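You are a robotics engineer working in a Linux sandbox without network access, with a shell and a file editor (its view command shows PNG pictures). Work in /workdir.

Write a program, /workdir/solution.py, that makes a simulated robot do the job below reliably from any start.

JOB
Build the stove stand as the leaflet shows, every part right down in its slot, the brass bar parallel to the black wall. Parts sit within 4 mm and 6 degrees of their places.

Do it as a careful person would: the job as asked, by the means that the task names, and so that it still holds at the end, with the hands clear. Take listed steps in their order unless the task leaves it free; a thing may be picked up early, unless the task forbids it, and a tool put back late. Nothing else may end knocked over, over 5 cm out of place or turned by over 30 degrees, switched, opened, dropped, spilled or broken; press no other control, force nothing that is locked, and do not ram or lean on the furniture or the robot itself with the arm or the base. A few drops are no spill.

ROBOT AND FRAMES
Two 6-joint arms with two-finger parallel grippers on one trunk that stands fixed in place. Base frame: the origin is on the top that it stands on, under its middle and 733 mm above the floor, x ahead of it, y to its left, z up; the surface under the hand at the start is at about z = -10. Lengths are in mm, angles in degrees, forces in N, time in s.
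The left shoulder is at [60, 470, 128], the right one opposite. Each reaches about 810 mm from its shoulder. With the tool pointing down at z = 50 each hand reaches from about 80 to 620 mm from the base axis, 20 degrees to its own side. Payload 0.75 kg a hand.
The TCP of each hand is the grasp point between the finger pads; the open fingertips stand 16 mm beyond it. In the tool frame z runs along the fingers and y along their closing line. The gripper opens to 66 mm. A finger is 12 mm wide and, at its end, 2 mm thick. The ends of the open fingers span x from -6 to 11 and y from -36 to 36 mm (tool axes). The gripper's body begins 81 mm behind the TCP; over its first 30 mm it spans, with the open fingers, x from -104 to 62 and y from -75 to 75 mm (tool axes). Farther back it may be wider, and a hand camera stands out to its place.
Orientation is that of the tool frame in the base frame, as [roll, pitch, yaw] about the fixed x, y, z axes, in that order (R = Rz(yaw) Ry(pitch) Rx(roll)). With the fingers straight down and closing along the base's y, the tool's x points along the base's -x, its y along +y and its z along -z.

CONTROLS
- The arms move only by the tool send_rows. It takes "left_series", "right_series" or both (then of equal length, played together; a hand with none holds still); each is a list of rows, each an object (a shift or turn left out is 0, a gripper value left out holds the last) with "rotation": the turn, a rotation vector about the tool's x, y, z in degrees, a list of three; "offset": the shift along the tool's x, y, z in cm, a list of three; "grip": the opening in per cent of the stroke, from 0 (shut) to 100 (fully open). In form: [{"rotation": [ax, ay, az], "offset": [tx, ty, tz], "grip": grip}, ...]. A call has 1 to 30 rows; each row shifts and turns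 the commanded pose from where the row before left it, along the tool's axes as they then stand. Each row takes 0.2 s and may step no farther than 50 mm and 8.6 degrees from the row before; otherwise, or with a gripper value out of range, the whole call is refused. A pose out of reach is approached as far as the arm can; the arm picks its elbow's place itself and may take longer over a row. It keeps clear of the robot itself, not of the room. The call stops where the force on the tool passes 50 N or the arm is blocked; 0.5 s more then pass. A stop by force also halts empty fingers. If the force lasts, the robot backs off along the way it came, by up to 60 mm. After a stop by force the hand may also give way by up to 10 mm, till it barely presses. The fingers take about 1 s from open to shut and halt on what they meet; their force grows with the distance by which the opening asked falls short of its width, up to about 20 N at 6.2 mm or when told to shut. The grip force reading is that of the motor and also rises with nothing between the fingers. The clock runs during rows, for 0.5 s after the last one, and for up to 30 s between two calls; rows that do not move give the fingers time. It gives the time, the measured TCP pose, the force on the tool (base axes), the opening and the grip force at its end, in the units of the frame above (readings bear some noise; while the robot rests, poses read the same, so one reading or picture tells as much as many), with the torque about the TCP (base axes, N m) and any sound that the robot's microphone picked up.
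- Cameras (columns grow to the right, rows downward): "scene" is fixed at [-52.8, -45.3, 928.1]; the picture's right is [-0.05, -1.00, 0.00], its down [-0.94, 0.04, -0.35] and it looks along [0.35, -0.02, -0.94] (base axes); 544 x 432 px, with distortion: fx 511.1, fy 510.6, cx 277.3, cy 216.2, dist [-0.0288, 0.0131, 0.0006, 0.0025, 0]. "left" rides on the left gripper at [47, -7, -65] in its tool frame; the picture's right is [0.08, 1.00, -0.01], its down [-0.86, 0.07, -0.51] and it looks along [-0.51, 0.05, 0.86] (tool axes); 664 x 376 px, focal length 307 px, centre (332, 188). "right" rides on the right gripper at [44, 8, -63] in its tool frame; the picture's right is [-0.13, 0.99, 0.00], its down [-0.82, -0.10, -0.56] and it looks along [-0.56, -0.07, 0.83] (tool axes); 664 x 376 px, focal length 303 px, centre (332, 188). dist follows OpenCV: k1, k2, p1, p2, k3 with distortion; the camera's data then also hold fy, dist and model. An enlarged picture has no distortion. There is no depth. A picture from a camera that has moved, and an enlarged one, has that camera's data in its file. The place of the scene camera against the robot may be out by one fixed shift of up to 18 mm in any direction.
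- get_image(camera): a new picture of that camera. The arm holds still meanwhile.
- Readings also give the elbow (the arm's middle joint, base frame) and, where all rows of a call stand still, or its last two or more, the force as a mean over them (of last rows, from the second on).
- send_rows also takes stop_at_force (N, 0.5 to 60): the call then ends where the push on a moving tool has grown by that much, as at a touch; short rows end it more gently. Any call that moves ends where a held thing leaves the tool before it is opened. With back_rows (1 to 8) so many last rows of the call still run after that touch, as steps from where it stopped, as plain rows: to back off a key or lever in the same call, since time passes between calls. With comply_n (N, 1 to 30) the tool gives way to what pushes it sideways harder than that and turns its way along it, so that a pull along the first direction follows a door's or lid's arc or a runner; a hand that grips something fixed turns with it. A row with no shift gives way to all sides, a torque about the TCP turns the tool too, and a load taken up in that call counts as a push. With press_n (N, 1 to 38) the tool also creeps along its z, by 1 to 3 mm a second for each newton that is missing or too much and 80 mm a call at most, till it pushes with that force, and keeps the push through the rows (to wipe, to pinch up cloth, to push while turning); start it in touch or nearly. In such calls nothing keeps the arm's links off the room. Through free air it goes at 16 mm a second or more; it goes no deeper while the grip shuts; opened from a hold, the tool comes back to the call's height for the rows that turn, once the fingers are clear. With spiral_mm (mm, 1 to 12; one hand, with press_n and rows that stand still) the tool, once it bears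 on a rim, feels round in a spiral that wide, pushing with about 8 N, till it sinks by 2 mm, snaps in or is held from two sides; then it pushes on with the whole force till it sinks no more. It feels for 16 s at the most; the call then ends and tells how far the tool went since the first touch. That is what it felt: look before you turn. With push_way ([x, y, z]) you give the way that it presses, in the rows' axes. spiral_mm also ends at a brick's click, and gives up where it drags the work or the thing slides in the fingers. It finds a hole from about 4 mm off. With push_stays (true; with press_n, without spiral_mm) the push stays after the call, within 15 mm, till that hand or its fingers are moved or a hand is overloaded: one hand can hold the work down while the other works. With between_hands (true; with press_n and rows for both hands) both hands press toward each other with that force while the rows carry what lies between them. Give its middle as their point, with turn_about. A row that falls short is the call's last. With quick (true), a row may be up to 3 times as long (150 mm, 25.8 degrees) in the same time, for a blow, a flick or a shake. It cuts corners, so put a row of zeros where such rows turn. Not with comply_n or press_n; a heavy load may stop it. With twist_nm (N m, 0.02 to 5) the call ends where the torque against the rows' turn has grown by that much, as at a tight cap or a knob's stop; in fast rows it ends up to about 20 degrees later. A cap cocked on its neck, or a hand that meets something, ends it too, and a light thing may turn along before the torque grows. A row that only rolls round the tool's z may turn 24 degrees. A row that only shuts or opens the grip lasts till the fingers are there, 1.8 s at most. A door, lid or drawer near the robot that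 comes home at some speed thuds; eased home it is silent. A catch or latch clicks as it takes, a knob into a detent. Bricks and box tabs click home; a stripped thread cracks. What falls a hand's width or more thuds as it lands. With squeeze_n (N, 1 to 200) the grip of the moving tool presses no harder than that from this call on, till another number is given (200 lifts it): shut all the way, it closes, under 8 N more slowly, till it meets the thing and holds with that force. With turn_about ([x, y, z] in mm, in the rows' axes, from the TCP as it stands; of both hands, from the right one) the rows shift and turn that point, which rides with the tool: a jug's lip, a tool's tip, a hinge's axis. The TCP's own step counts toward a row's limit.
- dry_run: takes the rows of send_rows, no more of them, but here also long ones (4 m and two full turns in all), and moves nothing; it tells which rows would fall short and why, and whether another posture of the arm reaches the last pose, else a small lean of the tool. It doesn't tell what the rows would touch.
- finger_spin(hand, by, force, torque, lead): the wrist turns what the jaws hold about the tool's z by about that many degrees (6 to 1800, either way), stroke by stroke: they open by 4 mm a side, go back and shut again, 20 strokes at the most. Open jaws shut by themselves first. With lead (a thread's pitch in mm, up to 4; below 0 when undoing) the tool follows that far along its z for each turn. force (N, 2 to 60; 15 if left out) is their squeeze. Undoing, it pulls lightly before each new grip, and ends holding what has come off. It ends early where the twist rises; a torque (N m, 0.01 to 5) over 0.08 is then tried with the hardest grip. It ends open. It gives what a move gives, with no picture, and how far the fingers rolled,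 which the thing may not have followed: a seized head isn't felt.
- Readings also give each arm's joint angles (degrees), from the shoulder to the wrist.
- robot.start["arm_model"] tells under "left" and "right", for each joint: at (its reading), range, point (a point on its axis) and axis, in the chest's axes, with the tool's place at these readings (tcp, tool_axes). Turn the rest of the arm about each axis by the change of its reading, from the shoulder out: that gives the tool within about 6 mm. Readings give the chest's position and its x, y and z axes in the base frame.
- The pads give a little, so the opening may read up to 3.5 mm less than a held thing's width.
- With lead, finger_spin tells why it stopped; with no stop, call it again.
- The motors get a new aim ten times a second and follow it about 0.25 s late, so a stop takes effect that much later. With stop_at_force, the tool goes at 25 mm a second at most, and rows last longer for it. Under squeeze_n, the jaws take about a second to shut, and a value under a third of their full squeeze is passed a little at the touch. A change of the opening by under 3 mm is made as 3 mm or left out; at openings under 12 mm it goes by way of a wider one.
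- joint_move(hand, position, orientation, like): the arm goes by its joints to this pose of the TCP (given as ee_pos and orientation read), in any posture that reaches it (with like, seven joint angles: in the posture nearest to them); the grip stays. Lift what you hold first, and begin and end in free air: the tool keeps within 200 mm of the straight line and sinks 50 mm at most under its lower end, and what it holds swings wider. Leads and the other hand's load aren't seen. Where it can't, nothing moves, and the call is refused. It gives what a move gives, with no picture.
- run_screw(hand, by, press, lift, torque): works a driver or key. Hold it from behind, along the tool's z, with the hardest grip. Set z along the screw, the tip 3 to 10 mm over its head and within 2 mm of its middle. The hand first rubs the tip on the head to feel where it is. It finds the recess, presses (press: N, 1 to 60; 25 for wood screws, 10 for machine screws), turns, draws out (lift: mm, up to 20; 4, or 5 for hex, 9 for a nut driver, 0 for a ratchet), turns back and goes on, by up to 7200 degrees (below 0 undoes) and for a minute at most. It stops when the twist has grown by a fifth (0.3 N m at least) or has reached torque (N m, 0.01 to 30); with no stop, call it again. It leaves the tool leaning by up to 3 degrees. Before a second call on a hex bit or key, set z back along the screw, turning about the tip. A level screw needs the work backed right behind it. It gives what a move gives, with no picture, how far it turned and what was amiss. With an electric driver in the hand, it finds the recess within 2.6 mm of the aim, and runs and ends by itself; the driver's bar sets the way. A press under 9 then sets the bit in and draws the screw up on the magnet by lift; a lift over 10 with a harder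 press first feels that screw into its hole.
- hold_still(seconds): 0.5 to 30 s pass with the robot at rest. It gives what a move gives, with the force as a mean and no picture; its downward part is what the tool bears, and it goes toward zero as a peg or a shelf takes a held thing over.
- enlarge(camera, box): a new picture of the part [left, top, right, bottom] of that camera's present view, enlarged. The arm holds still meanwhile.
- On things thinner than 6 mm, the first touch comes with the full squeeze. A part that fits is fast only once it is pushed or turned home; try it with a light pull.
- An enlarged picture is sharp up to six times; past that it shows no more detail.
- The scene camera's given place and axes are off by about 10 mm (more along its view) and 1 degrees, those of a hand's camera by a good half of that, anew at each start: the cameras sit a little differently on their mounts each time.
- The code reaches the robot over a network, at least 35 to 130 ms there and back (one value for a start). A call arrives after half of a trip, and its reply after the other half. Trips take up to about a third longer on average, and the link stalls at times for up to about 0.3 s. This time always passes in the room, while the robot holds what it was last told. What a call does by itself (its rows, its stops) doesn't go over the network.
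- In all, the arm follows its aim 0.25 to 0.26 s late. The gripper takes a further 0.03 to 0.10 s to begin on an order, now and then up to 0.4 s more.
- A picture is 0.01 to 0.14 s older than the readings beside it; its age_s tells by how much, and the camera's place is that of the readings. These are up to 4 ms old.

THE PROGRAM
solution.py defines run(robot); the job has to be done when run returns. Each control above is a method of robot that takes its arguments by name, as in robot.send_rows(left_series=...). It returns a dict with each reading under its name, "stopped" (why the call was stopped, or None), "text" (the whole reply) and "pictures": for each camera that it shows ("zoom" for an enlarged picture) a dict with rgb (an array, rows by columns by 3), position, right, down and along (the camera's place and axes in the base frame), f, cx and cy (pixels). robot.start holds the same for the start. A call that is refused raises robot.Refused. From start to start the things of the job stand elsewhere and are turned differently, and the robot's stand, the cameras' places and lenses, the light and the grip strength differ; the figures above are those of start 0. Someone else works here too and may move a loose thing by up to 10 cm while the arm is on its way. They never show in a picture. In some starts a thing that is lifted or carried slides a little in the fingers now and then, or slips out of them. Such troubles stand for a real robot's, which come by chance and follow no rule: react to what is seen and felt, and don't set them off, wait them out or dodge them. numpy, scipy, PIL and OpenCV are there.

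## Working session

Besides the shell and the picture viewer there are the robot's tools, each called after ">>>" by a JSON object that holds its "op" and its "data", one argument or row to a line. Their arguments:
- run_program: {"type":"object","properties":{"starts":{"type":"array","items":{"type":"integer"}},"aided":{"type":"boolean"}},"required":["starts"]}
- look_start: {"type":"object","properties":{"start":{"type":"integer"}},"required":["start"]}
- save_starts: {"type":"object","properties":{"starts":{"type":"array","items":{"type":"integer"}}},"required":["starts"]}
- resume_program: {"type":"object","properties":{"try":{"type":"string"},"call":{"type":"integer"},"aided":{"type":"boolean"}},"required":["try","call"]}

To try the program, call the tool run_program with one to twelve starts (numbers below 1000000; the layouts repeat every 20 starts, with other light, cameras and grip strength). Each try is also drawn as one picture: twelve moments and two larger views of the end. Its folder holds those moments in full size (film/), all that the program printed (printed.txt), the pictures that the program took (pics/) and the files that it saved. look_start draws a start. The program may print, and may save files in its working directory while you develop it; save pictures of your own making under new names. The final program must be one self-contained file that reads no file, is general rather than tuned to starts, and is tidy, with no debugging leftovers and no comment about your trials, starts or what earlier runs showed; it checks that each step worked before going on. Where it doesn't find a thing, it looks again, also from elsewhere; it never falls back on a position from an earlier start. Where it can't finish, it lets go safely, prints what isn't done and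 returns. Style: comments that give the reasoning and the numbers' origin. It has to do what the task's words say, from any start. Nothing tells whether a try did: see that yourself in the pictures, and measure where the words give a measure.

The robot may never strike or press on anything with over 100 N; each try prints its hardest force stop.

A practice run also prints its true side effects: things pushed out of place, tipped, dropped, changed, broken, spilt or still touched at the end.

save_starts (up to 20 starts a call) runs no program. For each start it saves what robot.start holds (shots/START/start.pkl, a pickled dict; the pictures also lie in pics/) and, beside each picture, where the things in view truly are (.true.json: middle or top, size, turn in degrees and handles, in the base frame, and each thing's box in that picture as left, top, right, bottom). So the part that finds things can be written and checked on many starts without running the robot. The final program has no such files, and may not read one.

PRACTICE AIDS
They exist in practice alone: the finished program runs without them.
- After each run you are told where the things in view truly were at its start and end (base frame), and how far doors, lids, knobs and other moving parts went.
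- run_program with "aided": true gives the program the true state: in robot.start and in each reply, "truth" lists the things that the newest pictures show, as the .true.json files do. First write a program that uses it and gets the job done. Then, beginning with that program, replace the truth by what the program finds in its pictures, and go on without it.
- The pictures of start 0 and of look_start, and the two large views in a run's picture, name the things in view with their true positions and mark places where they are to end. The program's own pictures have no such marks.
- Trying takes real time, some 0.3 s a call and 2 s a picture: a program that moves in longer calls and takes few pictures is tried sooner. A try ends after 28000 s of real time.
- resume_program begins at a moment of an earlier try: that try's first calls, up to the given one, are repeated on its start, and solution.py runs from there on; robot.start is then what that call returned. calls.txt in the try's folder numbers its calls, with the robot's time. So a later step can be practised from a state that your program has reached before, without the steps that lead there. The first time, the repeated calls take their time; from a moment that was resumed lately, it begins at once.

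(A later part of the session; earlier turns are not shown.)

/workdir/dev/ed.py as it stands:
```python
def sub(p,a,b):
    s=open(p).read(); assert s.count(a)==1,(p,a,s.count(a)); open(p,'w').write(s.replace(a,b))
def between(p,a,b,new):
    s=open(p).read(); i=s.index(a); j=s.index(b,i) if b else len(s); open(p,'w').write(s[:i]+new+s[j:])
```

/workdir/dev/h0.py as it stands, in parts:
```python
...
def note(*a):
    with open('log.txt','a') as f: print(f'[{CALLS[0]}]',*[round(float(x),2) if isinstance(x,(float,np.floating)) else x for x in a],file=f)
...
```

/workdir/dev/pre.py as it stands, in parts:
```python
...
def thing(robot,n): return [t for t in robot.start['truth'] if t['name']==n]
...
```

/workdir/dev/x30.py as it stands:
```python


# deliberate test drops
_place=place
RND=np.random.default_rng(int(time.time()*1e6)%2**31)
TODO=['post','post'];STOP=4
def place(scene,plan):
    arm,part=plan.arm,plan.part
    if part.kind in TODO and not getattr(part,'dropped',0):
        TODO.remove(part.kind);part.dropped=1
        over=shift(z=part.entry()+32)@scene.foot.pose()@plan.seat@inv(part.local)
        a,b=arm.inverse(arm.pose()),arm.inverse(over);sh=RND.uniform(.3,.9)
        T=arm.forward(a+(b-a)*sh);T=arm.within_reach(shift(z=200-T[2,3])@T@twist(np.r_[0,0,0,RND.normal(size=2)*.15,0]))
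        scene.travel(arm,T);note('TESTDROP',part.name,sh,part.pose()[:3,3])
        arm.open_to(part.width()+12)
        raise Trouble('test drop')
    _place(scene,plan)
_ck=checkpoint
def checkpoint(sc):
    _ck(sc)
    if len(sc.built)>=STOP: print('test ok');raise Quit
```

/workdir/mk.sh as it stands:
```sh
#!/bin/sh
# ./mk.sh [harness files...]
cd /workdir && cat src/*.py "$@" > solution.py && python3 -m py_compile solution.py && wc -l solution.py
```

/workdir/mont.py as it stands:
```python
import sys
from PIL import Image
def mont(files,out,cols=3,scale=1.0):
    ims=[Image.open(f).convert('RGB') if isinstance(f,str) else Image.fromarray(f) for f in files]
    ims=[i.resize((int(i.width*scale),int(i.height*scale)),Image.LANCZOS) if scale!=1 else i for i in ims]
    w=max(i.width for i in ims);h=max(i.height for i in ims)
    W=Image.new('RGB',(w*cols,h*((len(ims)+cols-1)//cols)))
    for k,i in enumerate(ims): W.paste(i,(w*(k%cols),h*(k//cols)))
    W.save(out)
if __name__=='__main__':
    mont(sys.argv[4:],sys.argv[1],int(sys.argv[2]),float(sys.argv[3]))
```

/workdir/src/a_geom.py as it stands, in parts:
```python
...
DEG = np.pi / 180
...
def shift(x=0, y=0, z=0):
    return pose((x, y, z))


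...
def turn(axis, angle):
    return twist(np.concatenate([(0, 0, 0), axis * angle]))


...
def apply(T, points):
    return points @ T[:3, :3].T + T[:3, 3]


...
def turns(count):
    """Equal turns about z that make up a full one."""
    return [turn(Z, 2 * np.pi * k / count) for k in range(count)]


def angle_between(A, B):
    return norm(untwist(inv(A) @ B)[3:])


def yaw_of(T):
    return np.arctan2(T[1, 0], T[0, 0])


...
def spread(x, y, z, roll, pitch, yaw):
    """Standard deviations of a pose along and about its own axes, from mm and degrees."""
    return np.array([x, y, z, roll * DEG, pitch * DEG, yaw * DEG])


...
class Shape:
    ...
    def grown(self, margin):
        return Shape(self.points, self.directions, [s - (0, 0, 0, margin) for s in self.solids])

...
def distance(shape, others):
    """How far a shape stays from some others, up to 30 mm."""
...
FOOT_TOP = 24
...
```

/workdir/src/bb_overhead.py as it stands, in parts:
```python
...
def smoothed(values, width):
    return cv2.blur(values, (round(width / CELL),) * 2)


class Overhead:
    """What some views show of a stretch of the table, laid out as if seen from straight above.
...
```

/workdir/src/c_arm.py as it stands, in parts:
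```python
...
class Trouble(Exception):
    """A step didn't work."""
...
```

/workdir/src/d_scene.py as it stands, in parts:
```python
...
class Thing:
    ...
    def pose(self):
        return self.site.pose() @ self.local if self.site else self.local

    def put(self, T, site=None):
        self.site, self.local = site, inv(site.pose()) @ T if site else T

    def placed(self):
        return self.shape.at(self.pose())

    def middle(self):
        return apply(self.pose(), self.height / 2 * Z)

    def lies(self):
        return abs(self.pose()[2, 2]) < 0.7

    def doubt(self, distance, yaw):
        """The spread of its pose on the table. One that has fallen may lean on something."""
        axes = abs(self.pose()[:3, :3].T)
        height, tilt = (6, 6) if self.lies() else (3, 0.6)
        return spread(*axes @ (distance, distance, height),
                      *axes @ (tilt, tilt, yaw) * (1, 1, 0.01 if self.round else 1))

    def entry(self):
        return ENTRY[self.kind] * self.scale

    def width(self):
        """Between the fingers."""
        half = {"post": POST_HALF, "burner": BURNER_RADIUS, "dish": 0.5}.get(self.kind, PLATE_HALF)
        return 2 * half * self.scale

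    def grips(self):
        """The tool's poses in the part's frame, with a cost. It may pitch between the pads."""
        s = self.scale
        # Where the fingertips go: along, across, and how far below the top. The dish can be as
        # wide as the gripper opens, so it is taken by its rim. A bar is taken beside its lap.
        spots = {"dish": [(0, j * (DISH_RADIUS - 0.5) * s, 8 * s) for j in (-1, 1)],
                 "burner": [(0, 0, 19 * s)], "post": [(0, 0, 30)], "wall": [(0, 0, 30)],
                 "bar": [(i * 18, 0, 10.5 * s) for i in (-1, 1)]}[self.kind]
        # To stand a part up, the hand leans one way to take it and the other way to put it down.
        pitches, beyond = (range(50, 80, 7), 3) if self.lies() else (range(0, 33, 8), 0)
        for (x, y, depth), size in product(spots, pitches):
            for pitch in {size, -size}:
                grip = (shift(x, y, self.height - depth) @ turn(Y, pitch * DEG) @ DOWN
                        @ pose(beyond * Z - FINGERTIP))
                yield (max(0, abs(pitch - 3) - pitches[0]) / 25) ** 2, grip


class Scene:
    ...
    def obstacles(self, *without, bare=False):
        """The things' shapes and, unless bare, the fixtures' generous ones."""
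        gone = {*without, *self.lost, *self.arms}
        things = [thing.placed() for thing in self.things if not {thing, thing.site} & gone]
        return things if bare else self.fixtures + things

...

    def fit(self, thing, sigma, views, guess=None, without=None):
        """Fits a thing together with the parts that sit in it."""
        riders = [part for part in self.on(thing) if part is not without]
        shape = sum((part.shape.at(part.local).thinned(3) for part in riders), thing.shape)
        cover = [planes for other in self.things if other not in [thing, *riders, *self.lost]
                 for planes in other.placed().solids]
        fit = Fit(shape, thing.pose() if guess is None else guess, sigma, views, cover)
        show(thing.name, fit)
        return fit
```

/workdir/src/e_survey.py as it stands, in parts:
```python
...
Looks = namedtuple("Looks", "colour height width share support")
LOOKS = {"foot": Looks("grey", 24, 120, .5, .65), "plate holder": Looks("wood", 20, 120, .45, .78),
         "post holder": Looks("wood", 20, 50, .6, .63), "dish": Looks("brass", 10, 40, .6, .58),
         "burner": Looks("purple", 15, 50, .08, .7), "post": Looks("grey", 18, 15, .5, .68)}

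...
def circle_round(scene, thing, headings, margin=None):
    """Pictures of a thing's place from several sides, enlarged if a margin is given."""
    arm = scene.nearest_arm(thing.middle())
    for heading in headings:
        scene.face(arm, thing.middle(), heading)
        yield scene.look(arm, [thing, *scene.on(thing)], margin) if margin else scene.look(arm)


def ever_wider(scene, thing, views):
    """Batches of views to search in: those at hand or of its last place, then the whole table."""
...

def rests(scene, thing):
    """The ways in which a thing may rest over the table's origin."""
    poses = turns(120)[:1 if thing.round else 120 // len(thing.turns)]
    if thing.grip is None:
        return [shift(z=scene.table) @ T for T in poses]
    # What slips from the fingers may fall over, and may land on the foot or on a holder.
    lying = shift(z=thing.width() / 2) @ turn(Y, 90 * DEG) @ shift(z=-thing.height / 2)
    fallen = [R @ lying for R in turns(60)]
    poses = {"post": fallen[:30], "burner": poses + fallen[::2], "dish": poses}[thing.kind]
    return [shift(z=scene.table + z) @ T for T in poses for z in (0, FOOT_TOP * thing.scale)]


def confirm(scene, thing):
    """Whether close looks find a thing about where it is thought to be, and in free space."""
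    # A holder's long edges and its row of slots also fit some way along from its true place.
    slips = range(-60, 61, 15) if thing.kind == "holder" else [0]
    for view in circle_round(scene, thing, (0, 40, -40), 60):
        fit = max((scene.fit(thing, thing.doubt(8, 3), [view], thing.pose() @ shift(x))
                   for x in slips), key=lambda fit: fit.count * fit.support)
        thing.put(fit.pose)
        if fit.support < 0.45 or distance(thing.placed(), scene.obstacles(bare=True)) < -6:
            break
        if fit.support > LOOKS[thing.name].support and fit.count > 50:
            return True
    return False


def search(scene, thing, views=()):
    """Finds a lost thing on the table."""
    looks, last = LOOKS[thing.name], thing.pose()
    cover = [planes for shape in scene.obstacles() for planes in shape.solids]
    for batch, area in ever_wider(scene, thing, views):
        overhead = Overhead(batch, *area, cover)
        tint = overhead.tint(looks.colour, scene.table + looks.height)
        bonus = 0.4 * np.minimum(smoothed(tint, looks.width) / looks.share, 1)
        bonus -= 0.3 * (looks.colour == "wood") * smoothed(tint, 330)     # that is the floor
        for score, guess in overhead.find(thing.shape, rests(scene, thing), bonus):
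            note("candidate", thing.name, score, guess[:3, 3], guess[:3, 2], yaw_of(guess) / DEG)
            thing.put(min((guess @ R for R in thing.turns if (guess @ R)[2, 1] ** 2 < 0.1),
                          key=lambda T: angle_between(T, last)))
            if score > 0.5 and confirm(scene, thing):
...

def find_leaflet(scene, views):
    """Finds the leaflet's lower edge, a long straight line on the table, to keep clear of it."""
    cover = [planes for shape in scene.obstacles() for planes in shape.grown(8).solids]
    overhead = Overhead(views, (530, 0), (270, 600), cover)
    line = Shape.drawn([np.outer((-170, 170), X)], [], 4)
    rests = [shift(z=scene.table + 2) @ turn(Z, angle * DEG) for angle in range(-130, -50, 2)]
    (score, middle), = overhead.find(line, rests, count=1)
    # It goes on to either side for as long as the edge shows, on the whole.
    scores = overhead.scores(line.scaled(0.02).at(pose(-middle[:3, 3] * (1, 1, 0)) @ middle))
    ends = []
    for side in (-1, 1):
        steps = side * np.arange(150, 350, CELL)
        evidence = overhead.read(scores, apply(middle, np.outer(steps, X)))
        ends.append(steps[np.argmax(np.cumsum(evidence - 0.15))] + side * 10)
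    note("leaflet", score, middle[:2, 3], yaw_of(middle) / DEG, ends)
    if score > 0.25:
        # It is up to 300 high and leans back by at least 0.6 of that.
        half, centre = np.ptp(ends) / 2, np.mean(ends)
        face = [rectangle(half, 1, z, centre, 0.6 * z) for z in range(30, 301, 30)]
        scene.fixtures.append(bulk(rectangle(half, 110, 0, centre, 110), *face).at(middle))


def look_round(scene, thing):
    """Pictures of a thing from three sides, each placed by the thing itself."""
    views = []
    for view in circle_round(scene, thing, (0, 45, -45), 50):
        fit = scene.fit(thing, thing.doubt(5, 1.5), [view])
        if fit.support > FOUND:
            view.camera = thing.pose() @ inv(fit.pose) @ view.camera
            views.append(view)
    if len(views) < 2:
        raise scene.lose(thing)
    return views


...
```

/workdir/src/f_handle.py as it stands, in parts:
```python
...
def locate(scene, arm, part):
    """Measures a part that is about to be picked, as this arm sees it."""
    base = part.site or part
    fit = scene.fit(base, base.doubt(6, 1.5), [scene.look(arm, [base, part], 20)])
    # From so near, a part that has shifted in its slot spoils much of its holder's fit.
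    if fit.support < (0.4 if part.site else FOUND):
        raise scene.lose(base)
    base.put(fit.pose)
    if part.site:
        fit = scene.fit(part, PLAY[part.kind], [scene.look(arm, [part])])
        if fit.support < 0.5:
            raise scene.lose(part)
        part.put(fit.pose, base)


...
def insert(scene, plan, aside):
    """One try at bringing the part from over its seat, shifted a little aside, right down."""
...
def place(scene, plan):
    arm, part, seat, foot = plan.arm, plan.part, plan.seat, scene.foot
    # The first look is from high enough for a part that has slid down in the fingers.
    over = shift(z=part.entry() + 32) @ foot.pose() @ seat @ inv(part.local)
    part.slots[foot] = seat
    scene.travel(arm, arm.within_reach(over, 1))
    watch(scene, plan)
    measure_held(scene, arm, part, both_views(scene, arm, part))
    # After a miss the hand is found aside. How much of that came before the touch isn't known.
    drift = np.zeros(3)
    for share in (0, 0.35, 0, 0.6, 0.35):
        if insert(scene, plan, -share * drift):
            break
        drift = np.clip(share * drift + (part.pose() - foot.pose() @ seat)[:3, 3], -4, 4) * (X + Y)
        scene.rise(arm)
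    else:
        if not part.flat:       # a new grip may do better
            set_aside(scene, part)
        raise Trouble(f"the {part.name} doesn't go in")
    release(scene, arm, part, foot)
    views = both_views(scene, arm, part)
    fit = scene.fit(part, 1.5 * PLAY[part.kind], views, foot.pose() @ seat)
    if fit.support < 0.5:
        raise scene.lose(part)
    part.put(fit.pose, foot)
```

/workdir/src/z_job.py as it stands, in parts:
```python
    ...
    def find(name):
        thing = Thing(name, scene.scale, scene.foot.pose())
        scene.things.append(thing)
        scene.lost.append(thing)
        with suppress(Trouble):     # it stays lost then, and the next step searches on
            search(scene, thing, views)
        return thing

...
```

View /workdir/pics/m.png

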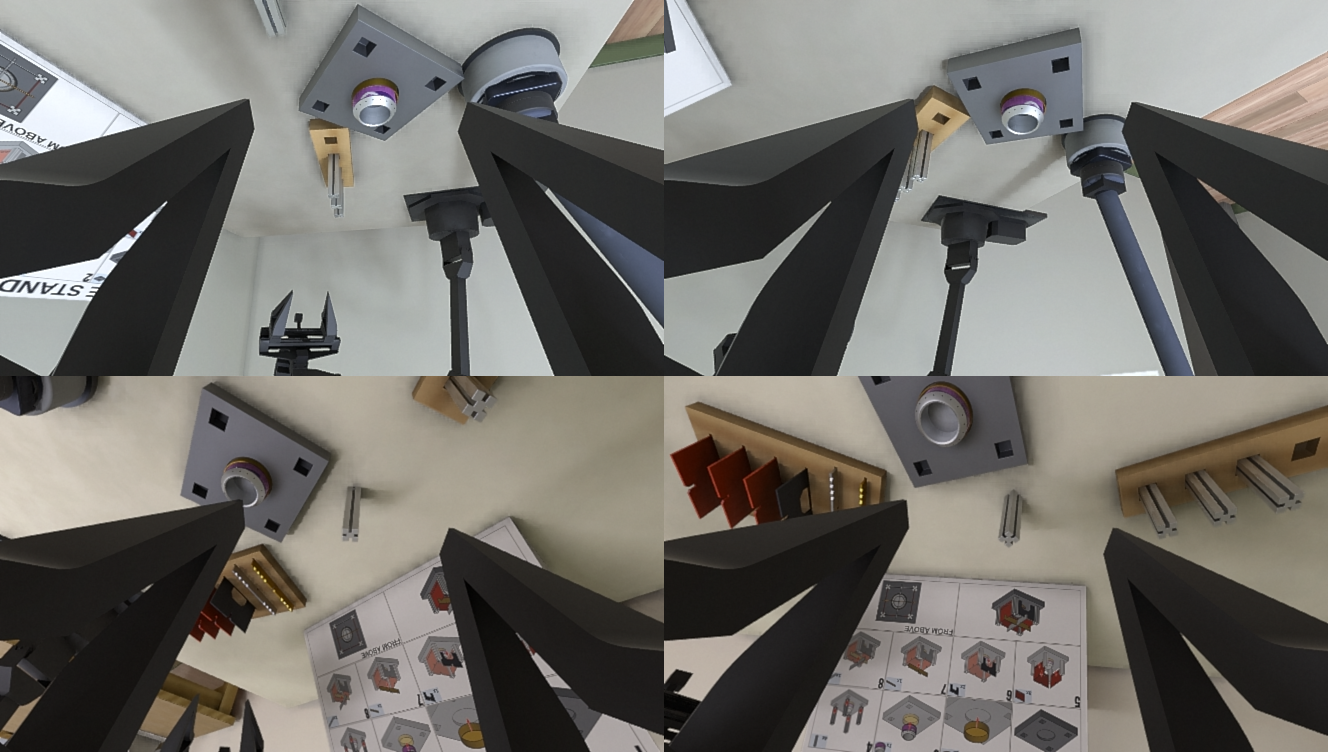

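```bash
cd /workdir && cat > /tmp/e2.py <<'E'
import sys;sys.path.insert(0,'dev')
from ed import *
p='src/d_scene.py'
between(p,'    def doubt(self, distance','    def entry(self)','')
sub(p,'''    def fit(self, thing, sigma, views''','''    def doubt(self, thing, aside, yaw):
        """The spread of a loose thing's pose. One that has fallen onto another may lean."""
        axes = abs(thing.pose()[:3, :3].T)
        leans = thing.lies() and thing.middle()[2] > self.table + thing.width() / 2 + 7
        height, tilt = (6, 9) if leans else (3, 0.6)
        return spread(*axes @ (aside, aside, height),
                      *axes @ (tilt, tilt, yaw) * (1, 1, 0.01 if thing.round else 1))

    def fit(self, thing, sigma, views''')
sub(p,'''"burner": [(0, 0, 19 * s)], "post": [(0, 0, 30)], "wall": [(0, 0, 30)],
''','''"burner": [(0, 0, 19 * s)], "wall": [(0, 0, 30)],
                 "post": [(0, 0, 30)] + [(0, 0, 18), (0, 0, 42)] * self.lies(),
''')
sub(p,'''        return abs(self.pose()[2, 2]) < 0.7''','''        return bool(abs(self.pose()[2, 2]) < 0.7)''')
sub(p,'''                yield (max(0, abs(pitch - 3) - pitches[0]) / 25) ** 2, grip''','''                yield (max(0, abs(pitch - 3) - pitches[0]) / 25) ** 2 + (depth != spots[0][2]), grip''')
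sub('src/f_handle.py','base.doubt(6, 1.5)','scene.doubt(base, 6, 1.5)')
p='src/e_survey.py'
sub(p,'thing.doubt(5, 1.5)','scene.doubt(thing, 5, 1.5)')
sub(p,'"post": Looks("grey", 18, 15, .5, .68)','"post": Looks("grey", 18, 15, .3, .77)')
between(p,'def rests(','def find_leaflet','''def rests(scene, thing):
    """The ways in which a thing may rest over the table's origin, in groups, likeliest first."""
    groups, levels = [turns(120)[:1 if thing.round else 120 // len(thing.turns)]], [[0]]
    if thing.grip is not None:
        # What slips from the fingers may fall over, and land on the foot or a holder, or half so.
        lying = shift(z=thing.width() / 2) @ turn(Y, 90 * DEG) @ shift(z=-thing.height / 2)
        fallen = [R @ lying for R in turns(60)]
        groups = {"post": [fallen[:30], turns(24)[:6]], "burner": [*groups, fallen[::2]],
                  "dish": groups}[thing.kind]
        levels.append([FOOT_TOP * thing.scale * share for share in (0.5, 1)])
    return [[shift(z=scene.table + z) @ T for T in group for z in heights]
            for heights, group in product(levels, groups)]


def confirm(scene, thing):
    """Whether close looks find a thing about where it is thought to be, and in free space."""
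    # A holder's long edges and its row of slots also fit some way along from its true place.
    slips = range(-60, 61, 15) if thing.kind == "holder" else [0]
    needed = LOOKS[thing.name].support
    for view in circle_round(scene, thing, (0, 40, -40), 60):
        fit = max((scene.fit(thing, scene.doubt(thing, 8, 3), [view], thing.pose() @ shift(x))
                   for x in slips), key=lambda fit: fit.count * fit.support)
        thing.put(fit.pose)
        if fit.support < needed - 0.2 or distance(thing.placed(), scene.obstacles(bare=True)) < -6:
            break
        if fit.support > needed and fit.count > 50:
            return True
    return False


def search(scene, thing, views=()):
    """Finds a lost thing on the table."""
    looks, last = LOOKS[thing.name], thing.pose()
    cover = [planes for shape in scene.obstacles() for planes in shape.grown(7).solids]
    for batch, area in ever_wider(scene, thing, views):
        overhead = Overhead(batch, *area, cover)
        tint = overhead.tint(looks.colour, scene.table + looks.height)
        bonus = 0.4 * np.minimum(smoothed(tint, looks.width) / looks.share, 1)
        bonus -= 0.3 * (looks.colour == "wood") * smoothed(tint, 330)     # that is the floor
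        if not views:       # it is likelier to be near its last place
            bonus -= norm((overhead.cells - last[:3, 3])[..., :2], axis=2) / 4000
        for group in rests(scene, thing):
            for score, guess in overhead.find(thing.shape, group, bonus):
                note("candidate", thing.name, score, apply(guess, thing.height / 2 * Z), guess[:3, 2], yaw_of(guess) / DEG)
                thing.put(guess)
                if not thing.lies():        # the slots on it have to keep their order
                    thing.put(min((guess @ R for R in thing.turns),
                                  key=lambda T: angle_between(T, last)))
                if score > 0.5 and confirm(scene, thing):
                    scene.lost.remove(thing)
                    return
    thing.put(last)
    raise Trouble(f"the {thing.name} isn't to be found")


''')
E
python3 /tmp/e2.py; awk -F'[][]' '$2>=286 && $2<=327' runs/024_start75/log.txt | grep -E "PLAN|grip|aligned|ENTRY|down|home|watch" | cut -c1-140;  grep -E "PLAN|ENTRY" runs/024_start75/log.txt | tail -4 | cut -c1-140; grep PLAN runs/024_start75/log.txt | grep "^\[27"
```

```text
[287] grip post [-2.   -0.17 -1.15 -1.04 -0.4  -0.25] [0.96, 0.96, 0.96, 0.83, 0.72]
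[290] grip post [-2.02 -0.24 -1.2  -0.98 -0.55  0.07] [0.95, 0.95, 0.95, 0.85, 0.82]
[296] aligned [ 0.02  0.27  2.78  0.   -0.02  0.31] [0. 0. 0.]
[297] ENTRY post False [ 4.15  0.05 -0.89 -0.07 -0.94  0.29] [ 1.4 -3.6 12.3]
[301] grip post [-2.67 -0.24 -1.27 -1.03  3.2   0.32] [0.95, 0.95, 0.95, 0.84, 0.82]
[302] aligned [-0.17  0.2   3.1  -0.39  0.12  0.26] [-0.54  1.3  -0.  ]
[303] ENTRY post False [ 4.29  0.17 -0.85 -0.55 -0.79  0.41] [ 2.  -4.4 11.5]
[307] grip post [-3.25 -0.16 -1.23 -0.85  6.34  0.14] [0.94, 0.94, 0.94, 0.84, 0.81]
[308] aligned [ 0.38  0.4   3.59 -0.54  0.15  0.34] [ 0. -0.  0.]
[309] ENTRY post False [ 2.73  0.33  0.05 -0.6  -0.76  0.3 ] [ 0.9 -1.  13.8]
[313] grip post [-3.29 -0.06 -1.52 -0.94  7.78 -0.24] [0.93, 0.94, 0.93, 0.84, 0.8]
[316] aligned [ 0.09 -0.57  4.36 -0.24  0.06 -0.05] [-0.8   1.36 -0.  ]
[317] ENTRY post False [ 2.6  -0.59 -0.59 -0.32 -0.65  0.02] [0.1 0.3 9.7]
[321] grip post [-3.44  0.01 -1.64 -0.56  8.91 -0.4 ] [0.94, 0.95, 0.95, 0.82, 0.81]
[325] aligned [-0.07 -0.56  4.89 -0.42  0.06 -0.15] [-0.17  0.86 -0.  ]
[326] ENTRY post False [ 2.83 -0.56 -0.55 -0.59 -0.75  0.07] [-0.4 -0.4 10.7]
[327] PLAN post left 0.0 -16.92
[327] PLAN post left 0.0 -16.92
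[327] PLAN post left 0.0 -16.92
[327] PLAN post left 0.12 -16.92
[327] PLAN post left 0.0 -16.92
[327] PLAN post left 0.12 -16.92
[327] PLAN post left 0.0 -16.92
[340] PLAN post left 0.31 -8.0
[358] ENTRY post True [-0.04  0.29 -6.32 -0.12 -0.21 -0.03] [-0.2 -1.5  1.9]
[274] PLAN post left 0.2 -8.0
```

```bash
cd /workdir && awk -F'[][]' '($2>=283 && $2<=302)||($2>=348&&$2<=358)' runs/024_start75/log.txt | grep -E "foot|grip|aligned|watch|route" | cut -c1-140; python3 mont.py pics/m.png 2 1 runs/024_start75/ov/0289_foot0.jpg runs/024_start75/ov/0290_foot0.jpg runs/024_start75/ov/0290_post?.jpg
```

```text
[284] route left 200 21.63 30
[285] watch 1.97 1.96
[286]     foot [-1.27  0.18  0.81  0.01  0.13  0.11] sup 0.96 201
[287]     foot [ 0.51  1.51  0.11  0.2  -0.25  0.02] sup 0.9 370
[287] grip post [-2.   -0.17 -1.15 -1.04 -0.4  -0.25] [0.96, 0.96, 0.96, 0.83, 0.72]
[289]     foot [-0.13  0.02 -0.34  0.08 -0.05 -0.05] sup 0.93 197
[290]     foot [ 0.59  1.41  0.49  0.16 -0.22  0.07] sup 0.92 365
[290] grip post [-2.02 -0.24 -1.2  -0.98 -0.55  0.07] [0.95, 0.95, 0.95, 0.85, 0.82]
[296] aligned [ 0.02  0.27  2.78  0.   -0.02  0.31] [0. 0. 0.]
[300]     foot [0.06 0.14 0.09 0.05 0.02 0.05] sup 0.88 184
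[301]     foot [ 0.5   1.31  0.37  0.12 -0.22  0.02] sup 0.93 364
[301] grip post [-2.67 -0.24 -1.27 -1.03  3.2   0.32] [0.95, 0.95, 0.95, 0.84, 0.82]
[302] aligned [-0.17  0.2   3.1  -0.39  0.12  0.26] [-0.54  1.3  -0.  ]
[349] route left 200 21.93 30
[350] watch 1.97 1.96
[351]     foot [-0.23  0.09  0.06 -0.01 -0.09  0.23] sup 0.93 196
[352]     foot [ 0.43  1.2   0.32  0.04 -0.37  0.09] sup 0.88 355
[352] grip post [-0.5  -0.05 -2.74 -0.52 -0.49 -0.38] [0.96, 0.96, 0.96, 0.78, 0.69]
[354]     foot [-0.03 -0.16 -0.34 -0.06 -0.04  0.05] sup 0.94 193
[355]     foot [ 0.46  1.38  0.67  0.14 -0.33  0.01] sup 0.92 361
[355] grip post [-0.39 -0.12 -2.78 -0.46 -0.61 -0.09] [0.96, 0.96, 0.95, 0.82, 0.82]
[357] aligned [-0.3   0.32  3.37 -0.02 -0.11 -0.02] [0. 0. 0.]
```

View /workdir/pics/m.png

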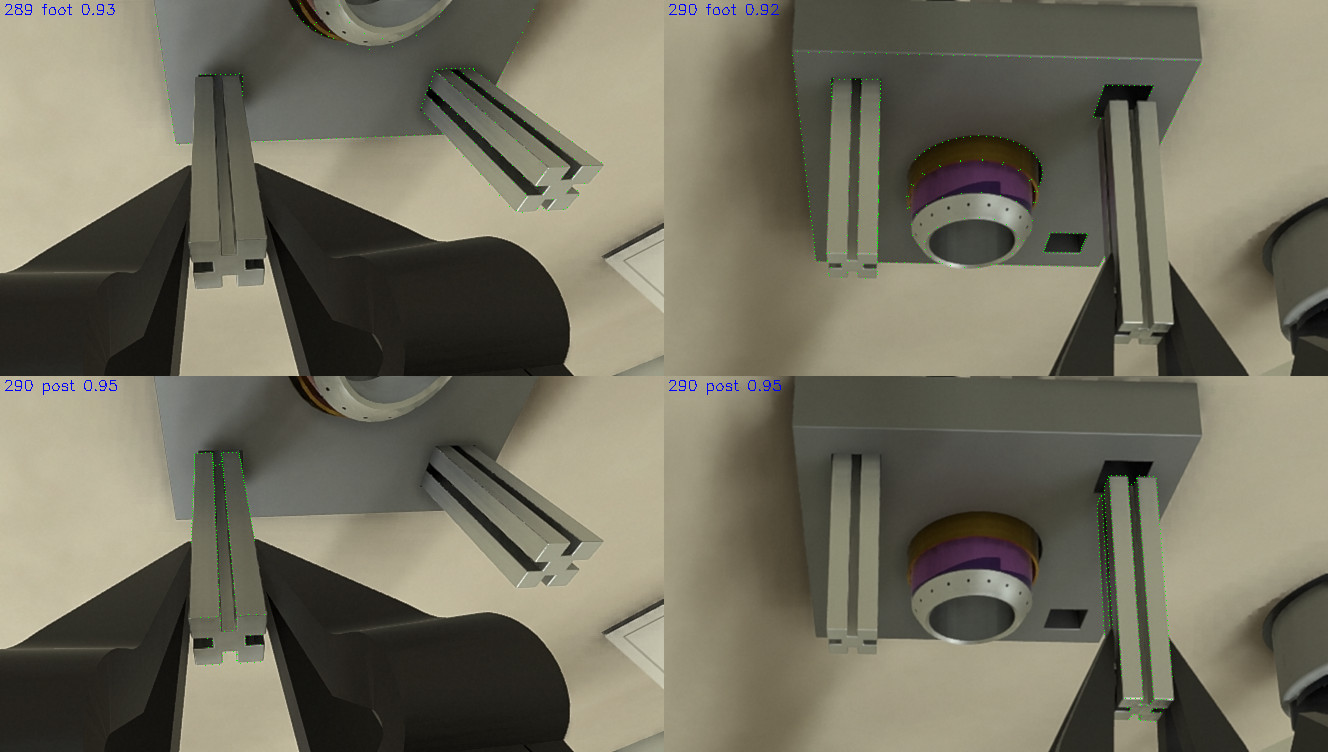

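```bash
cd /workdir && cat > dev/ent.py <<'E'
import sys,re,glob,numpy as np
np.set_printoptions(precision=2,suppress=True,linewidth=200)
R=[]
for f in sorted(sum((glob.glob(f'runs/{a}_start*/log.txt') for a in sys.argv[2:]),[])):
    first=True
    for l in open(f):
        v=lambda k=1:np.array(re.findall(r'\[([^\]]*)\]',l)[k].split(),float)
        if '] shut' in l: first=True
        if '] PLAN' in l: plan=l.split()[-3:]
        if '] aligned' in l: al=v()
        if 'ENTRY '+sys.argv[1] in l:
            R.append(('True' in l,first,al,v(),v(2),f.split('/')[1],plan));first=False
ok=[r for r in R if r[0] and r[1]];bad=[r for r in R if not r[0] and r[1]]
print(len(ok),len(bad))
for k,n in((2,'aligned'),(3,'end')): print(n,np.mean([r[k] for r in ok],0),np.std([r[k] for r in ok],0))
print('end x',np.percentile([r[3][0] for r in ok],[0,5,25,50,75,95,100]),'y',np.percentile([r[3][1] for r in ok],[0,5,25,50,75,95,100]))
for r in bad: print(r[5],r[6],r[2],r[3][:3])
E
python3 dev/ent.py post 021 023 024
```

```text
74 5
aligned [-0.02  0.07  3.25  0.    0.02  0.03] [0.4  0.35 1.53 0.27 0.24 0.25]
end [ 0.05  0.08 -6.42 -0.02 -0.01  0.15] [0.43 0.38 1.04 0.29 0.22 0.24]
end x [-0.92 -0.5  -0.2  -0.04  0.29  0.99  1.36] y [-0.63 -0.33 -0.19  0.05  0.26  0.71  1.59]
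021_start76 ['left', '0.49', '16.0'] [ 0.26 -0.49  3.25  0.21 -0.62 -0.15] [-1.2   3.71 -0.52]
023_start61 ['left', '3.27', '32.0'] [ 0.33 -0.35  4.5   0.27 -0.11 -0.45] [ 3.62 -0.53 -2.3 ]
023_start72 ['left', '0.21', '8.0'] [ 0.27 -0.38  3.78 -0.42  0.03  0.14] [ 3.31 -0.25 -0.86]
024_start62 ['left', '0.53', '16.0'] [-0.22 -0.1   3.67  0.29  0.1   0.07] [-4.14 -0.19 -0.66]
024_start75 ['left', '0.2', '-8.0'] [ 0.02  0.27  2.78  0.   -0.02  0.31] [ 4.15  0.05 -0.89]
```

```bash
cd /workdir && for f in 021_start76 024_start62 023_start72; do grep -E "ENTRY post|aligned" runs/$f/log.txt | grep -B1 -A2 "post False" | cut -c1-130; done; cat >> dev/ent.py <<'E'
L=[r for r in ok if r[6][0]=='left']
print('force',np.mean([r[4] for r in L],0),np.std([r[4] for r in L],0))
d=np.array([np.r_[r[2][:2],(r[3]-r[2])[:2],r[4][:2]] for r in L]);print(np.corrcoef(d.T)[:2,2:4]); print(d[np.argsort(-abs(d[:,2]))[:12]])
E
python3 dev/ent.py post 021 023 024 | tail -15
```

```text
[190] aligned [ 0.26 -0.49  3.25  0.21 -0.62 -0.15]
[191] ENTRY post False [-1.2   3.71 -0.52  1.01 -0.37  0.11] [ 1.7 -3.5  8.8]
[198] aligned [-0.4  -0.11  3.53  0.08 -0.7  -0.11]
[199] ENTRY post True [ 0.05 -0.98 -7.57  0.09 -0.89  0.13] [ 1.  -0.4  1.7]
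[222] aligned [-0.22 -0.1   3.67  0.29  0.1   0.07] [0. 0. 0.]
[223] ENTRY post False [-4.14 -0.19 -0.66  0.22  1.11  0.25] [ 2.4 -4.5 11.2]
[232] aligned [ 0.31 -0.09  3.32  0.27 -0.16 -0.12] [-0.15  1.39 -0.  ]
[233] ENTRY post True [-0.55 -0.05 -7.25  0.27  0.03  0.12] [ 0.6 -2.8  0.9]
[160] aligned [ 0.27 -0.38  3.78 -0.42  0.03  0.14]
[161] ENTRY post False [ 3.31 -0.25 -0.86 -0.4  -0.77  0.3 ] [ 2.  -5.3 13.4]
[166] aligned [ 0.57 -0.36  4.84 -0.08  0.04 -0.07]
[167] ENTRY post False [ 3.93 -0.3  -0.8  -0.07 -0.87  0.1 ] [ 3.  -4.7 13.1]
[174] aligned [ 0.14  0.6   4.99  0.36  0.05 -0.07]
[175] ENTRY post True [ 2.11  0.18 -5.4   0.36 -0.56 -0.  ] [ 0.8 -2.6  1.7]
force [ 0.61 -1.03  1.77] [0.62 0.96 0.56]
[[-0.62 -0.16]
 [-0.03 -0.43]]
[[-0.4  -0.42  1.76  0.26  0.9  -3.1 ]
 [-0.21 -0.59  1.51  0.71  0.2  -0.5 ]
 [-0.17  0.34  1.37 -0.26  1.4  -2.5 ]
 [ 1.46  0.77 -1.34 -0.43  1.1  -2.7 ]
 [-0.24  0.55  1.32  0.16  0.9  -0.9 ]
 [-0.55  0.68  1.27 -0.52  0.5  -1.6 ]
 [-0.74  0.17  1.14  0.06  0.4  -0.2 ]
 [-0.65 -0.03  0.92 -0.19  0.9  -1.8 ]
 [-0.02 -0.33 -0.9   0.43  1.2  -1.4 ]
 [ 0.5  -0.37 -0.86  0.03  0.9  -2.  ]
 [-0.35 -0.16  0.83  0.25  0.1   0.  ]
 [ 0.63  0.48 -0.72 -0.64  0.9  -2.  ]]
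```

```bash
cd /workdir && python3 - <<'E'
import sys;sys.path.insert(0,'dev')
from ed import *
sub('src/f_handle.py','(0, 0.35, 0, 0.6, 0.35)','(0, 0.3, 0, 0.5, 0.15)')
sub('dev/x30.py',"TODO=['post','post'];STOP=4","TODO=['post','post']+[['dish'],['burner'],[]][RND.integers(3)];STOP=4")
E
./mk.sh dev/h0.py dev/x30.py
cat > drops.sh <<'E'
#!/bin/sh
for d in runs/$1_start*; do echo == $d; awk '/TESTDROP/{p=1} p' $d/log.txt | grep -E "TESTDROP|candidate|ASIDE|TROUBLE|REPLY.*[a-z] \[|CHECK" | grep -v "test drop" | grep -v thud| awk '/candidate/{n++;last=$0;next} n{print n" x "last;n=0} /TROUBLE/{t=$0;sub(/^[^ ]* /,"",t);if(t==u)next;u=t} 1' | cut -c1-110; done
E
chmod +x drops.sh
```

```text
2041 solution.py
```

>>> {"op": "run_program", "data": {
  "starts": [74,64,65,66,69,70]
}}

```text
start 74: the program ran to its end; ended at 463 s after 204 calls; force stops 0; side effects: ss dish was dropped, not set down; picture: runs/025_start74/film.png
truly, at the start (base frame, mm): cast foot middle [216.0, -110.0, 8.0], turned 34.0 degrees; priming dish middle [372.0, -136.0, 4.0], turned 53.0 degrees; purple burner middle [444.0, -51.0, 14.0], turned -9.0 degrees; grooved post middle [283.0, 196.0, 49.0], turned -12.0 degrees; grooved post middle [271.0, 147.0, 49.0], turned 77.0 degrees; grooved post middle [260.0, 98.0, 49.0], turned 75.0 degrees; grooved post middle [248.0, 49.0, 49.0], turned 74.0 degrees; vented wall middle [235.0, -540.0, 37.0], turned 169.0 degrees; vented wall middle [242.0, -502.0, 37.0], turned 169.0 degrees; vented wall middle [249.0, -465.0, 37.0], turned 169.0 degrees; port wall middle [256.0, -427.0, 37.0], turned 169.0 degrees; brass cross bar middle [271.0, -352.0, 19.0], turned 169.0 degrees; steel cross bar middle [263.0,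 -390.0, 19.0], turned 169.0 degrees; plate holder middle [253.0, -446.0, 6.0], turned -101.0 degrees; post holder middle [266.0, 123.0, 7.0], turned -103.0 degrees
truly, at the end (base frame, mm): cast foot middle [144.0, -72.0, 8.0], turned 31.0 degrees; priming dish middle [142.0, -72.0, 22.0], turned 65.0 degrees; purple burner middle [141.0, -72.0, 34.0], turned -1.0 degrees; grooved post middle [283.0, 194.0, 49.0], turned -12.0 degrees; grooved post middle [271.0, 146.0, 49.0], turned 76.0 degrees; grooved post middle [259.0, 97.0, 49.0], turned 75.0 degrees; grooved post middle [272.0, 1.0, 5.0], turned 76.0 degrees; vented wall middle [235.0, -540.0, 37.0], turned 169.0 degrees; vented wall middle [242.0, -502.0, 37.0], turned 169.0 degrees; vented wall middle [249.0, -465.0, 37.0], turned 169.0 degrees; port wall middle [256.0, -427.0, 37.0], turned 169.0 degrees; brass cross bar middle [271.0, -352.0, 19.0], turned 169.0 degrees; steel cross bar middle [263.0, -390.0, 19.0], turned 169.0 degrees; plate holder middle [253.0, -446.0, 6.0], turned -101.0 degrees
Not done: no hand gets at the post.
Parts still to be fitted: post, post, post, post, red wall, red wall, red wall, black wall, brass bar, steel bar

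start 64: the program ran to its end; ended at 598 s after 327 calls; force stops 0; side effects: none; picture: runs/025_start64/film.png
truly, at the start (base frame, mm): cast foot middle [233.0, 3.0, 3.0], turned -176.0 degrees; priming dish middle [430.0, 11.0, -1.0], turned -2.0 degrees; purple burner middle [227.0, 182.0, 8.0], turned -29.0 degrees; grooved post middle [328.0, 344.0, 41.0], turned 101.0 degrees; grooved post middle [337.0, 298.0, 41.0], turned 101.0 degrees; grooved post middle [346.0, 252.0, 41.0], turned -169.0 degrees; grooved post middle [354.0, 206.0, 41.0], turned 101.0 degrees; vented wall middle [246.0, -305.0, 30.0], turned 148.0 degrees; vented wall middle [264.0, -274.0, 30.0], turned 148.0 degrees; vented wall middle [283.0, -244.0, 30.0], turned -31.0 degrees; port wall middle [301.0, -215.0, 30.0], turned 148.0 degrees; brass cross bar middle [340.0, -153.0, 13.0], turned 148.0 degrees; steel cross bar middle [321.0, -183.0, 13.0], turned 148.0 degrees; plate holder middle [293.0, -229.0, 1.0], turned -122.0 degrees; leaflet middle [579.0, -78.0, 124.0], turned -100.0 degrees; post holder middle [341.0, 275.0, 2.0], turned -79.0 degrees
truly, at the end (base frame, mm): cast foot middle [233.0, 3.0, 3.0], turned -176.0 degrees; priming dish middle [233.0, 2.0, 16.0], turned 87.0 degrees; purple burner middle [232.0, 3.0, 27.0], turned -11.0 degrees; grooved post middle [285.0, -43.0, 40.0], turned 94.0 degrees; grooved post middle [335.0, 300.0, 41.0], turned 101.0 degrees; grooved post middle [344.0, 254.0, 41.0], turned -169.0 degrees; grooved post middle [188.0, -49.0, 40.0], turned 94.0 degrees; vented wall middle [246.0, -305.0, 30.0], turned 148.0 degrees; vented wall middle [264.0, -274.0, 30.0], turned 148.0 degrees; vented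 wall middle [283.0, -244.0, 30.0], turned -31.0 degrees; port wall middle [301.0, -215.0, 30.0], turned 148.0 degrees; brass cross bar middle [340.0, -153.0, 13.0], turned 148.0 degrees; steel cross bar middle [321.0, -183.0, 13.0], turned 148.0 degrees; plate holder middle [293.0, -229.0, 1.0], turned -122.0 degrees; post holder middle [340.0, 277.0, 2.0], turned -79.0 degrees; leaflet middle [579.0, -78.0, 124.0], turned -100.0 degrees
test ok

start 65: the program ran to its end; ended at 696 s after 373 calls; force stops 0; side effects: ss post0 was dropped, not set down; picture: runs/025_start65/film.png
truly, at the start (base frame, mm): cast foot middle [185.0, 61.0, 8.0], turned -69.0 degrees; priming dish middle [164.0, 254.0, 4.0], turned 169.0 degrees; purple burner middle [355.0, 39.0, 13.0], turned -81.0 degrees; grooved post middle [377.0, 327.0, 47.0], turned 77.0 degrees; grooved post middle [366.0, 280.0, 47.0], turned 77.0 degrees; grooved post middle [355.0, 233.0, 47.0], turned 77.0 degrees; grooved post middle [344.0, 186.0, 47.0], turned 161.0 degrees; vented wall middle [267.0, -311.0, 36.0], turned 166.0 degrees; vented wall middle [276.0, -276.0, 36.0], turned 166.0 degrees; vented wall middle [285.0, -240.0, 36.0], turned 166.0 degrees; port wall middle [294.0, -205.0, 36.0], turned 166.0 degrees; brass cross bar middle [312.0, -134.0, 18.0], turned 166.0 degrees; steel cross bar middle [303.0, -169.0, 18.0], turned 166.0 degrees; plate holder middle [289.0, -222.0, 6.0], turned -104.0 degrees; post holder middle [360.0, 257.0, 7.0], turned -103.0 degrees; leaflet middle [586.0, 136.0, 125.0], turned -93.0 degrees
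truly, at the end (base frame, mm): cast foot middle [174.0, 31.0, 8.0], turned -64.0 degrees; priming dish middle [173.0, 30.0, 21.0], turned 172.0 degrees; purple burner middle [174.0, 30.0, 33.0], turned -151.0 degrees; grooved post middle [259.0, -49.0, 5.0], turned -24.0 degrees; grooved post middle [366.0, 280.0, 47.0], turned 77.0 degrees; grooved post middle [355.0, 233.0, 47.0], turned 77.0 degrees; grooved post middle [344.0, 186.0, 47.0], turned 161.0 degrees; vented wall middle [267.0, -312.0, 36.0], turned 166.0 degrees; vented wall middle [276.0, -276.0, 36.0], turned 166.0 degrees; vented wall middle [285.0, -240.0, 36.0], turned 166.0 degrees; port wall middle [294.0, -205.0, 36.0], turned 166.0 degrees; brass cross bar middle [312.0, -134.0, 18.0], turned 166.0 degrees; steel cross bar middle [303.0, -169.0, 18.0], turned 166.0 degrees; post holder middle [360.0, 257.0, 7.0], turned -103.0 degrees; plate holder middle [289.0, -223.0, 6.0], turned -104.0 degrees
Not done: no hand gets at the post.
Parts still to be fitted: post, post, post, post, red wall, red wall, red wall, black wall, brass bar, steel bar

start 66: the program ran to its end; ended at 1130 s after 567 calls; force stops 0; side effects: ss burner on the floor; picture: runs/025_start66/film.png
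truly, at the start (base frame, mm): cast foot middle [276.0, 18.0, 5.0], turned 22.0 degrees; priming dish middle [388.0, 102.0, 1.0], turned 10.0 degrees; purple burner middle [150.0, 275.0, 11.0], turned -116.0 degrees; grooved post middle [348.0, 326.0, 46.0], turned 104.0 degrees; grooved post middle [360.0, 277.0, 46.0], turned 104.0 degrees; grooved post middle [373.0, 228.0, 46.0], turned 104.0 degrees; grooved post middle [385.0, 178.0, 46.0], turned -161.0 degrees; vented wall middle [414.0, -363.0, 34.0], turned -143.0 degrees; vented wall middle [391.0, -331.0, 34.0], turned -143.0 degrees; vented wall middle [368.0, -300.0, 34.0], turned -143.0 degrees; port wall middle [345.0, -269.0, 34.0], turned -143.0 degrees; brass cross bar middle [299.0, -207.0, 16.0], turned -143.0 degrees; steel cross bar middle [322.0, -238.0, 16.0], turned -143.0 degrees; plate holder middle [356.0, -285.0, 3.0], turned -53.0 degrees; post holder middle [366.0, 252.0, 4.0], turned -76.0 degrees; leaflet middle [699.0, -8.0, 140.0], turned -77.0 degrees
truly, at the end (base frame, mm): cast foot middle [276.0, 18.0, 5.0], turned 22.0 degrees; priming dish middle [275.0, 18.0, 19.0], turned 66.0 degrees; grooved post middle [348.0, 326.0, 46.0], turned 104.0 degrees; grooved post middle [360.0, 277.0, 46.0], turned 104.0 degrees; grooved post middle [373.0, 228.0, 46.0], turned 104.0 degrees; grooved post middle [385.0, 178.0, 46.0], turned -161.0 degrees; vented wall middle [414.0, -363.0, 34.0], turned -143.0 degrees; vented wall middle [391.0, -331.0, 34.0], turned -143.0 degrees; vented wall middle [368.0, -300.0, 34.0], turned -143.0 degrees; port wall middle [345.0, -269.0, 34.0], turned -143.0 degrees; brass cross bar middle [299.0, -207.0, 16.0], turned -143.0 degrees;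 steel cross bar middle [322.0, -238.0, 16.0], turned -143.0 degrees; plate holder middle [356.0, -285.0, 3.0], turned -53.0 degrees; post holder middle [366.0, 252.0, 4.0], turned -76.0 degrees
Not done: the burner isn't to be found.
Parts still to be fitted: burner, post, post, post, post, red wall, red wall, red wall, black wall, brass bar, steel bar

start 69: the program ran to its end; ended at 620 s after 327 calls; force stops 0; side effects: none; picture: runs/025_start69/film.png
truly, at the start (base frame, mm): cast foot middle [213.0, 0.0, 11.0], turned -172.0 degrees; priming dish middle [361.0, -4.0, 7.0], turned -85.0 degrees; purple burner middle [267.0, 259.0, 16.0], turned -92.0 degrees; grooved post middle [398.0, 334.0, 48.0], turned 87.0 degrees; grooved post middle [396.0, 288.0, 48.0], turned 87.0 degrees; grooved post middle [393.0, 242.0, 48.0], turned 87.0 degrees; grooved post middle [391.0, 196.0, 48.0], turned 87.0 degrees; vented wall middle [306.0, -317.0, 37.0], turned -168.0 degrees; vented wall middle [298.0, -283.0, 37.0], turned -168.0 degrees; vented wall middle [291.0, -249.0, 37.0], turned -168.0 degrees; port wall middle [284.0, -216.0, 37.0], turned -168.0 degrees; brass cross bar middle [269.0, -146.0, 21.0], turned -168.0 degrees; steel cross bar middle [276.0, -181.0, 21.0], turned -168.0 degrees; post holder middle [395.0, 265.0, 10.0], turned -93.0 degrees; plate holder middle [287.0, -232.0, 9.0], turned -78.0 degrees; leaflet middle [558.0, -17.0, 130.0], turned -95.0 degrees
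truly, at the end (base frame, mm): cast foot middle [213.0, 0.0, 11.0], turned -172.0 degrees; priming dish middle [213.0, -1.0, 24.0], turned -109.0 degrees; purple burner middle [213.0, -1.0, 35.0], turned -74.0 degrees; grooved post middle [267.0, -41.0, 47.0], turned -172.0 degrees; grooved post middle [173.0, -55.0, 47.0], turned 99.0 degrees; grooved post middle [393.0, 242.0, 48.0], turned 88.0 degrees; grooved post middle [391.0, 196.0, 48.0], turned 88.0 degrees; vented wall middle [306.0, -317.0, 37.0], turned -168.0 degrees; vented wall middle [298.0, -283.0, 37.0], turned -168.0 degrees; vented wall middle [291.0, -249.0, 37.0], turned -168.0 degrees; port wall middle [284.0, -216.0, 37.0], turned -168.0 degrees; brass cross bar middle [269.0, -146.0, 21.0], turned -168.0 degrees; steel cross bar middle [276.0, -181.0, 21.0], turned -168.0 degrees; plate holder middle [287.0, -232.0, 9.0], turned -78.0 degrees; leaflet middle [558.0, -17.0, 130.0], turned -95.0 degrees; post holder middle [394.0, 265.0, 10.0], turned -92.0 degrees
test ok

start 70: the program ran to its end; ended at 456 s after 236 calls; force stops 0; side effects: none; picture: runs/025_start70/film.png
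truly, at the start (base frame, mm): cast foot middle [285.0, -26.0, 6.0], turned -69.0 degrees; priming dish middle [157.0, 220.0, 2.0], turned 36.0 degrees; purple burner middle [120.0, 23.0, 11.0], turned 19.0 degrees; grooved post middle [367.0, 311.0, 42.0], turned 79.0 degrees; grooved post middle [362.0, 267.0, 42.0], turned 83.0 degrees; grooved post middle [357.0, 223.0, 42.0], turned 83.0 degrees; grooved post middle [351.0, 178.0, 42.0], turned 83.0 degrees; vented wall middle [144.0, -344.0, 32.0], turned -179.0 degrees; vented wall middle [143.0, -311.0, 32.0], turned -179.0 degrees; vented wall middle [142.0, -277.0, 32.0], turned -179.0 degrees; port wall middle [141.0, -244.0, 32.0], turned -179.0 degrees; brass cross bar middle [140.0, -175.0, 15.0], turned -179.0 degrees; steel cross bar middle [140.0, -209.0, 15.0], turned -179.0 degrees; leaflet middle [512.0, -115.0, 118.0], turned -101.0 degrees; post holder middle [359.0, 245.0, 5.0], turned -97.0 degrees; plate holder middle [142.0, -260.0, 4.0], turned -89.0 degrees
truly, at the end (base frame, mm): cast foot middle [285.0, -26.0, 6.0], turned -69.0 degrees; priming dish middle [284.0, -25.0, 18.0], turned 11.0 degrees; purple burner middle [285.0, -26.0, 29.0], turned 9.0 degrees; grooved post middle [427.0, 169.0, 3.0], turned -147.0 degrees; grooved post middle [361.0, 266.0, 42.0], turned 84.0 degrees; grooved post middle [356.0, 222.0, 42.0], turned 84.0 degrees; grooved post middle [351.0, 177.0, 42.0], turned 84.0 degrees; vented wall middle [144.0, -344.0, 32.0], turned -179.0 degrees; vented wall middle [143.0, -311.0, 32.0], turned -179.0 degrees; vented wall middle [142.0, -277.0, 32.0], turned -179.0 degrees; port wall middle [141.0, -244.0, 32.0], turned -179.0 degrees; brass cross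 bar middle [140.0, -175.0, 15.0], turned -179.0 degrees; steel cross bar middle [140.0, -209.0, 15.0], turned -179.0 degrees; post holder middle [358.0, 244.0, 5.0], turned -96.0 degrees; plate holder middle [142.0, -260.0, 4.0], turned -89.0 degrees
Not done: no hand gets at the post.
Parts still to be fitted: post, post, post, post, red wall, red wall, red wall, black wall, brass bar, steel bar
```

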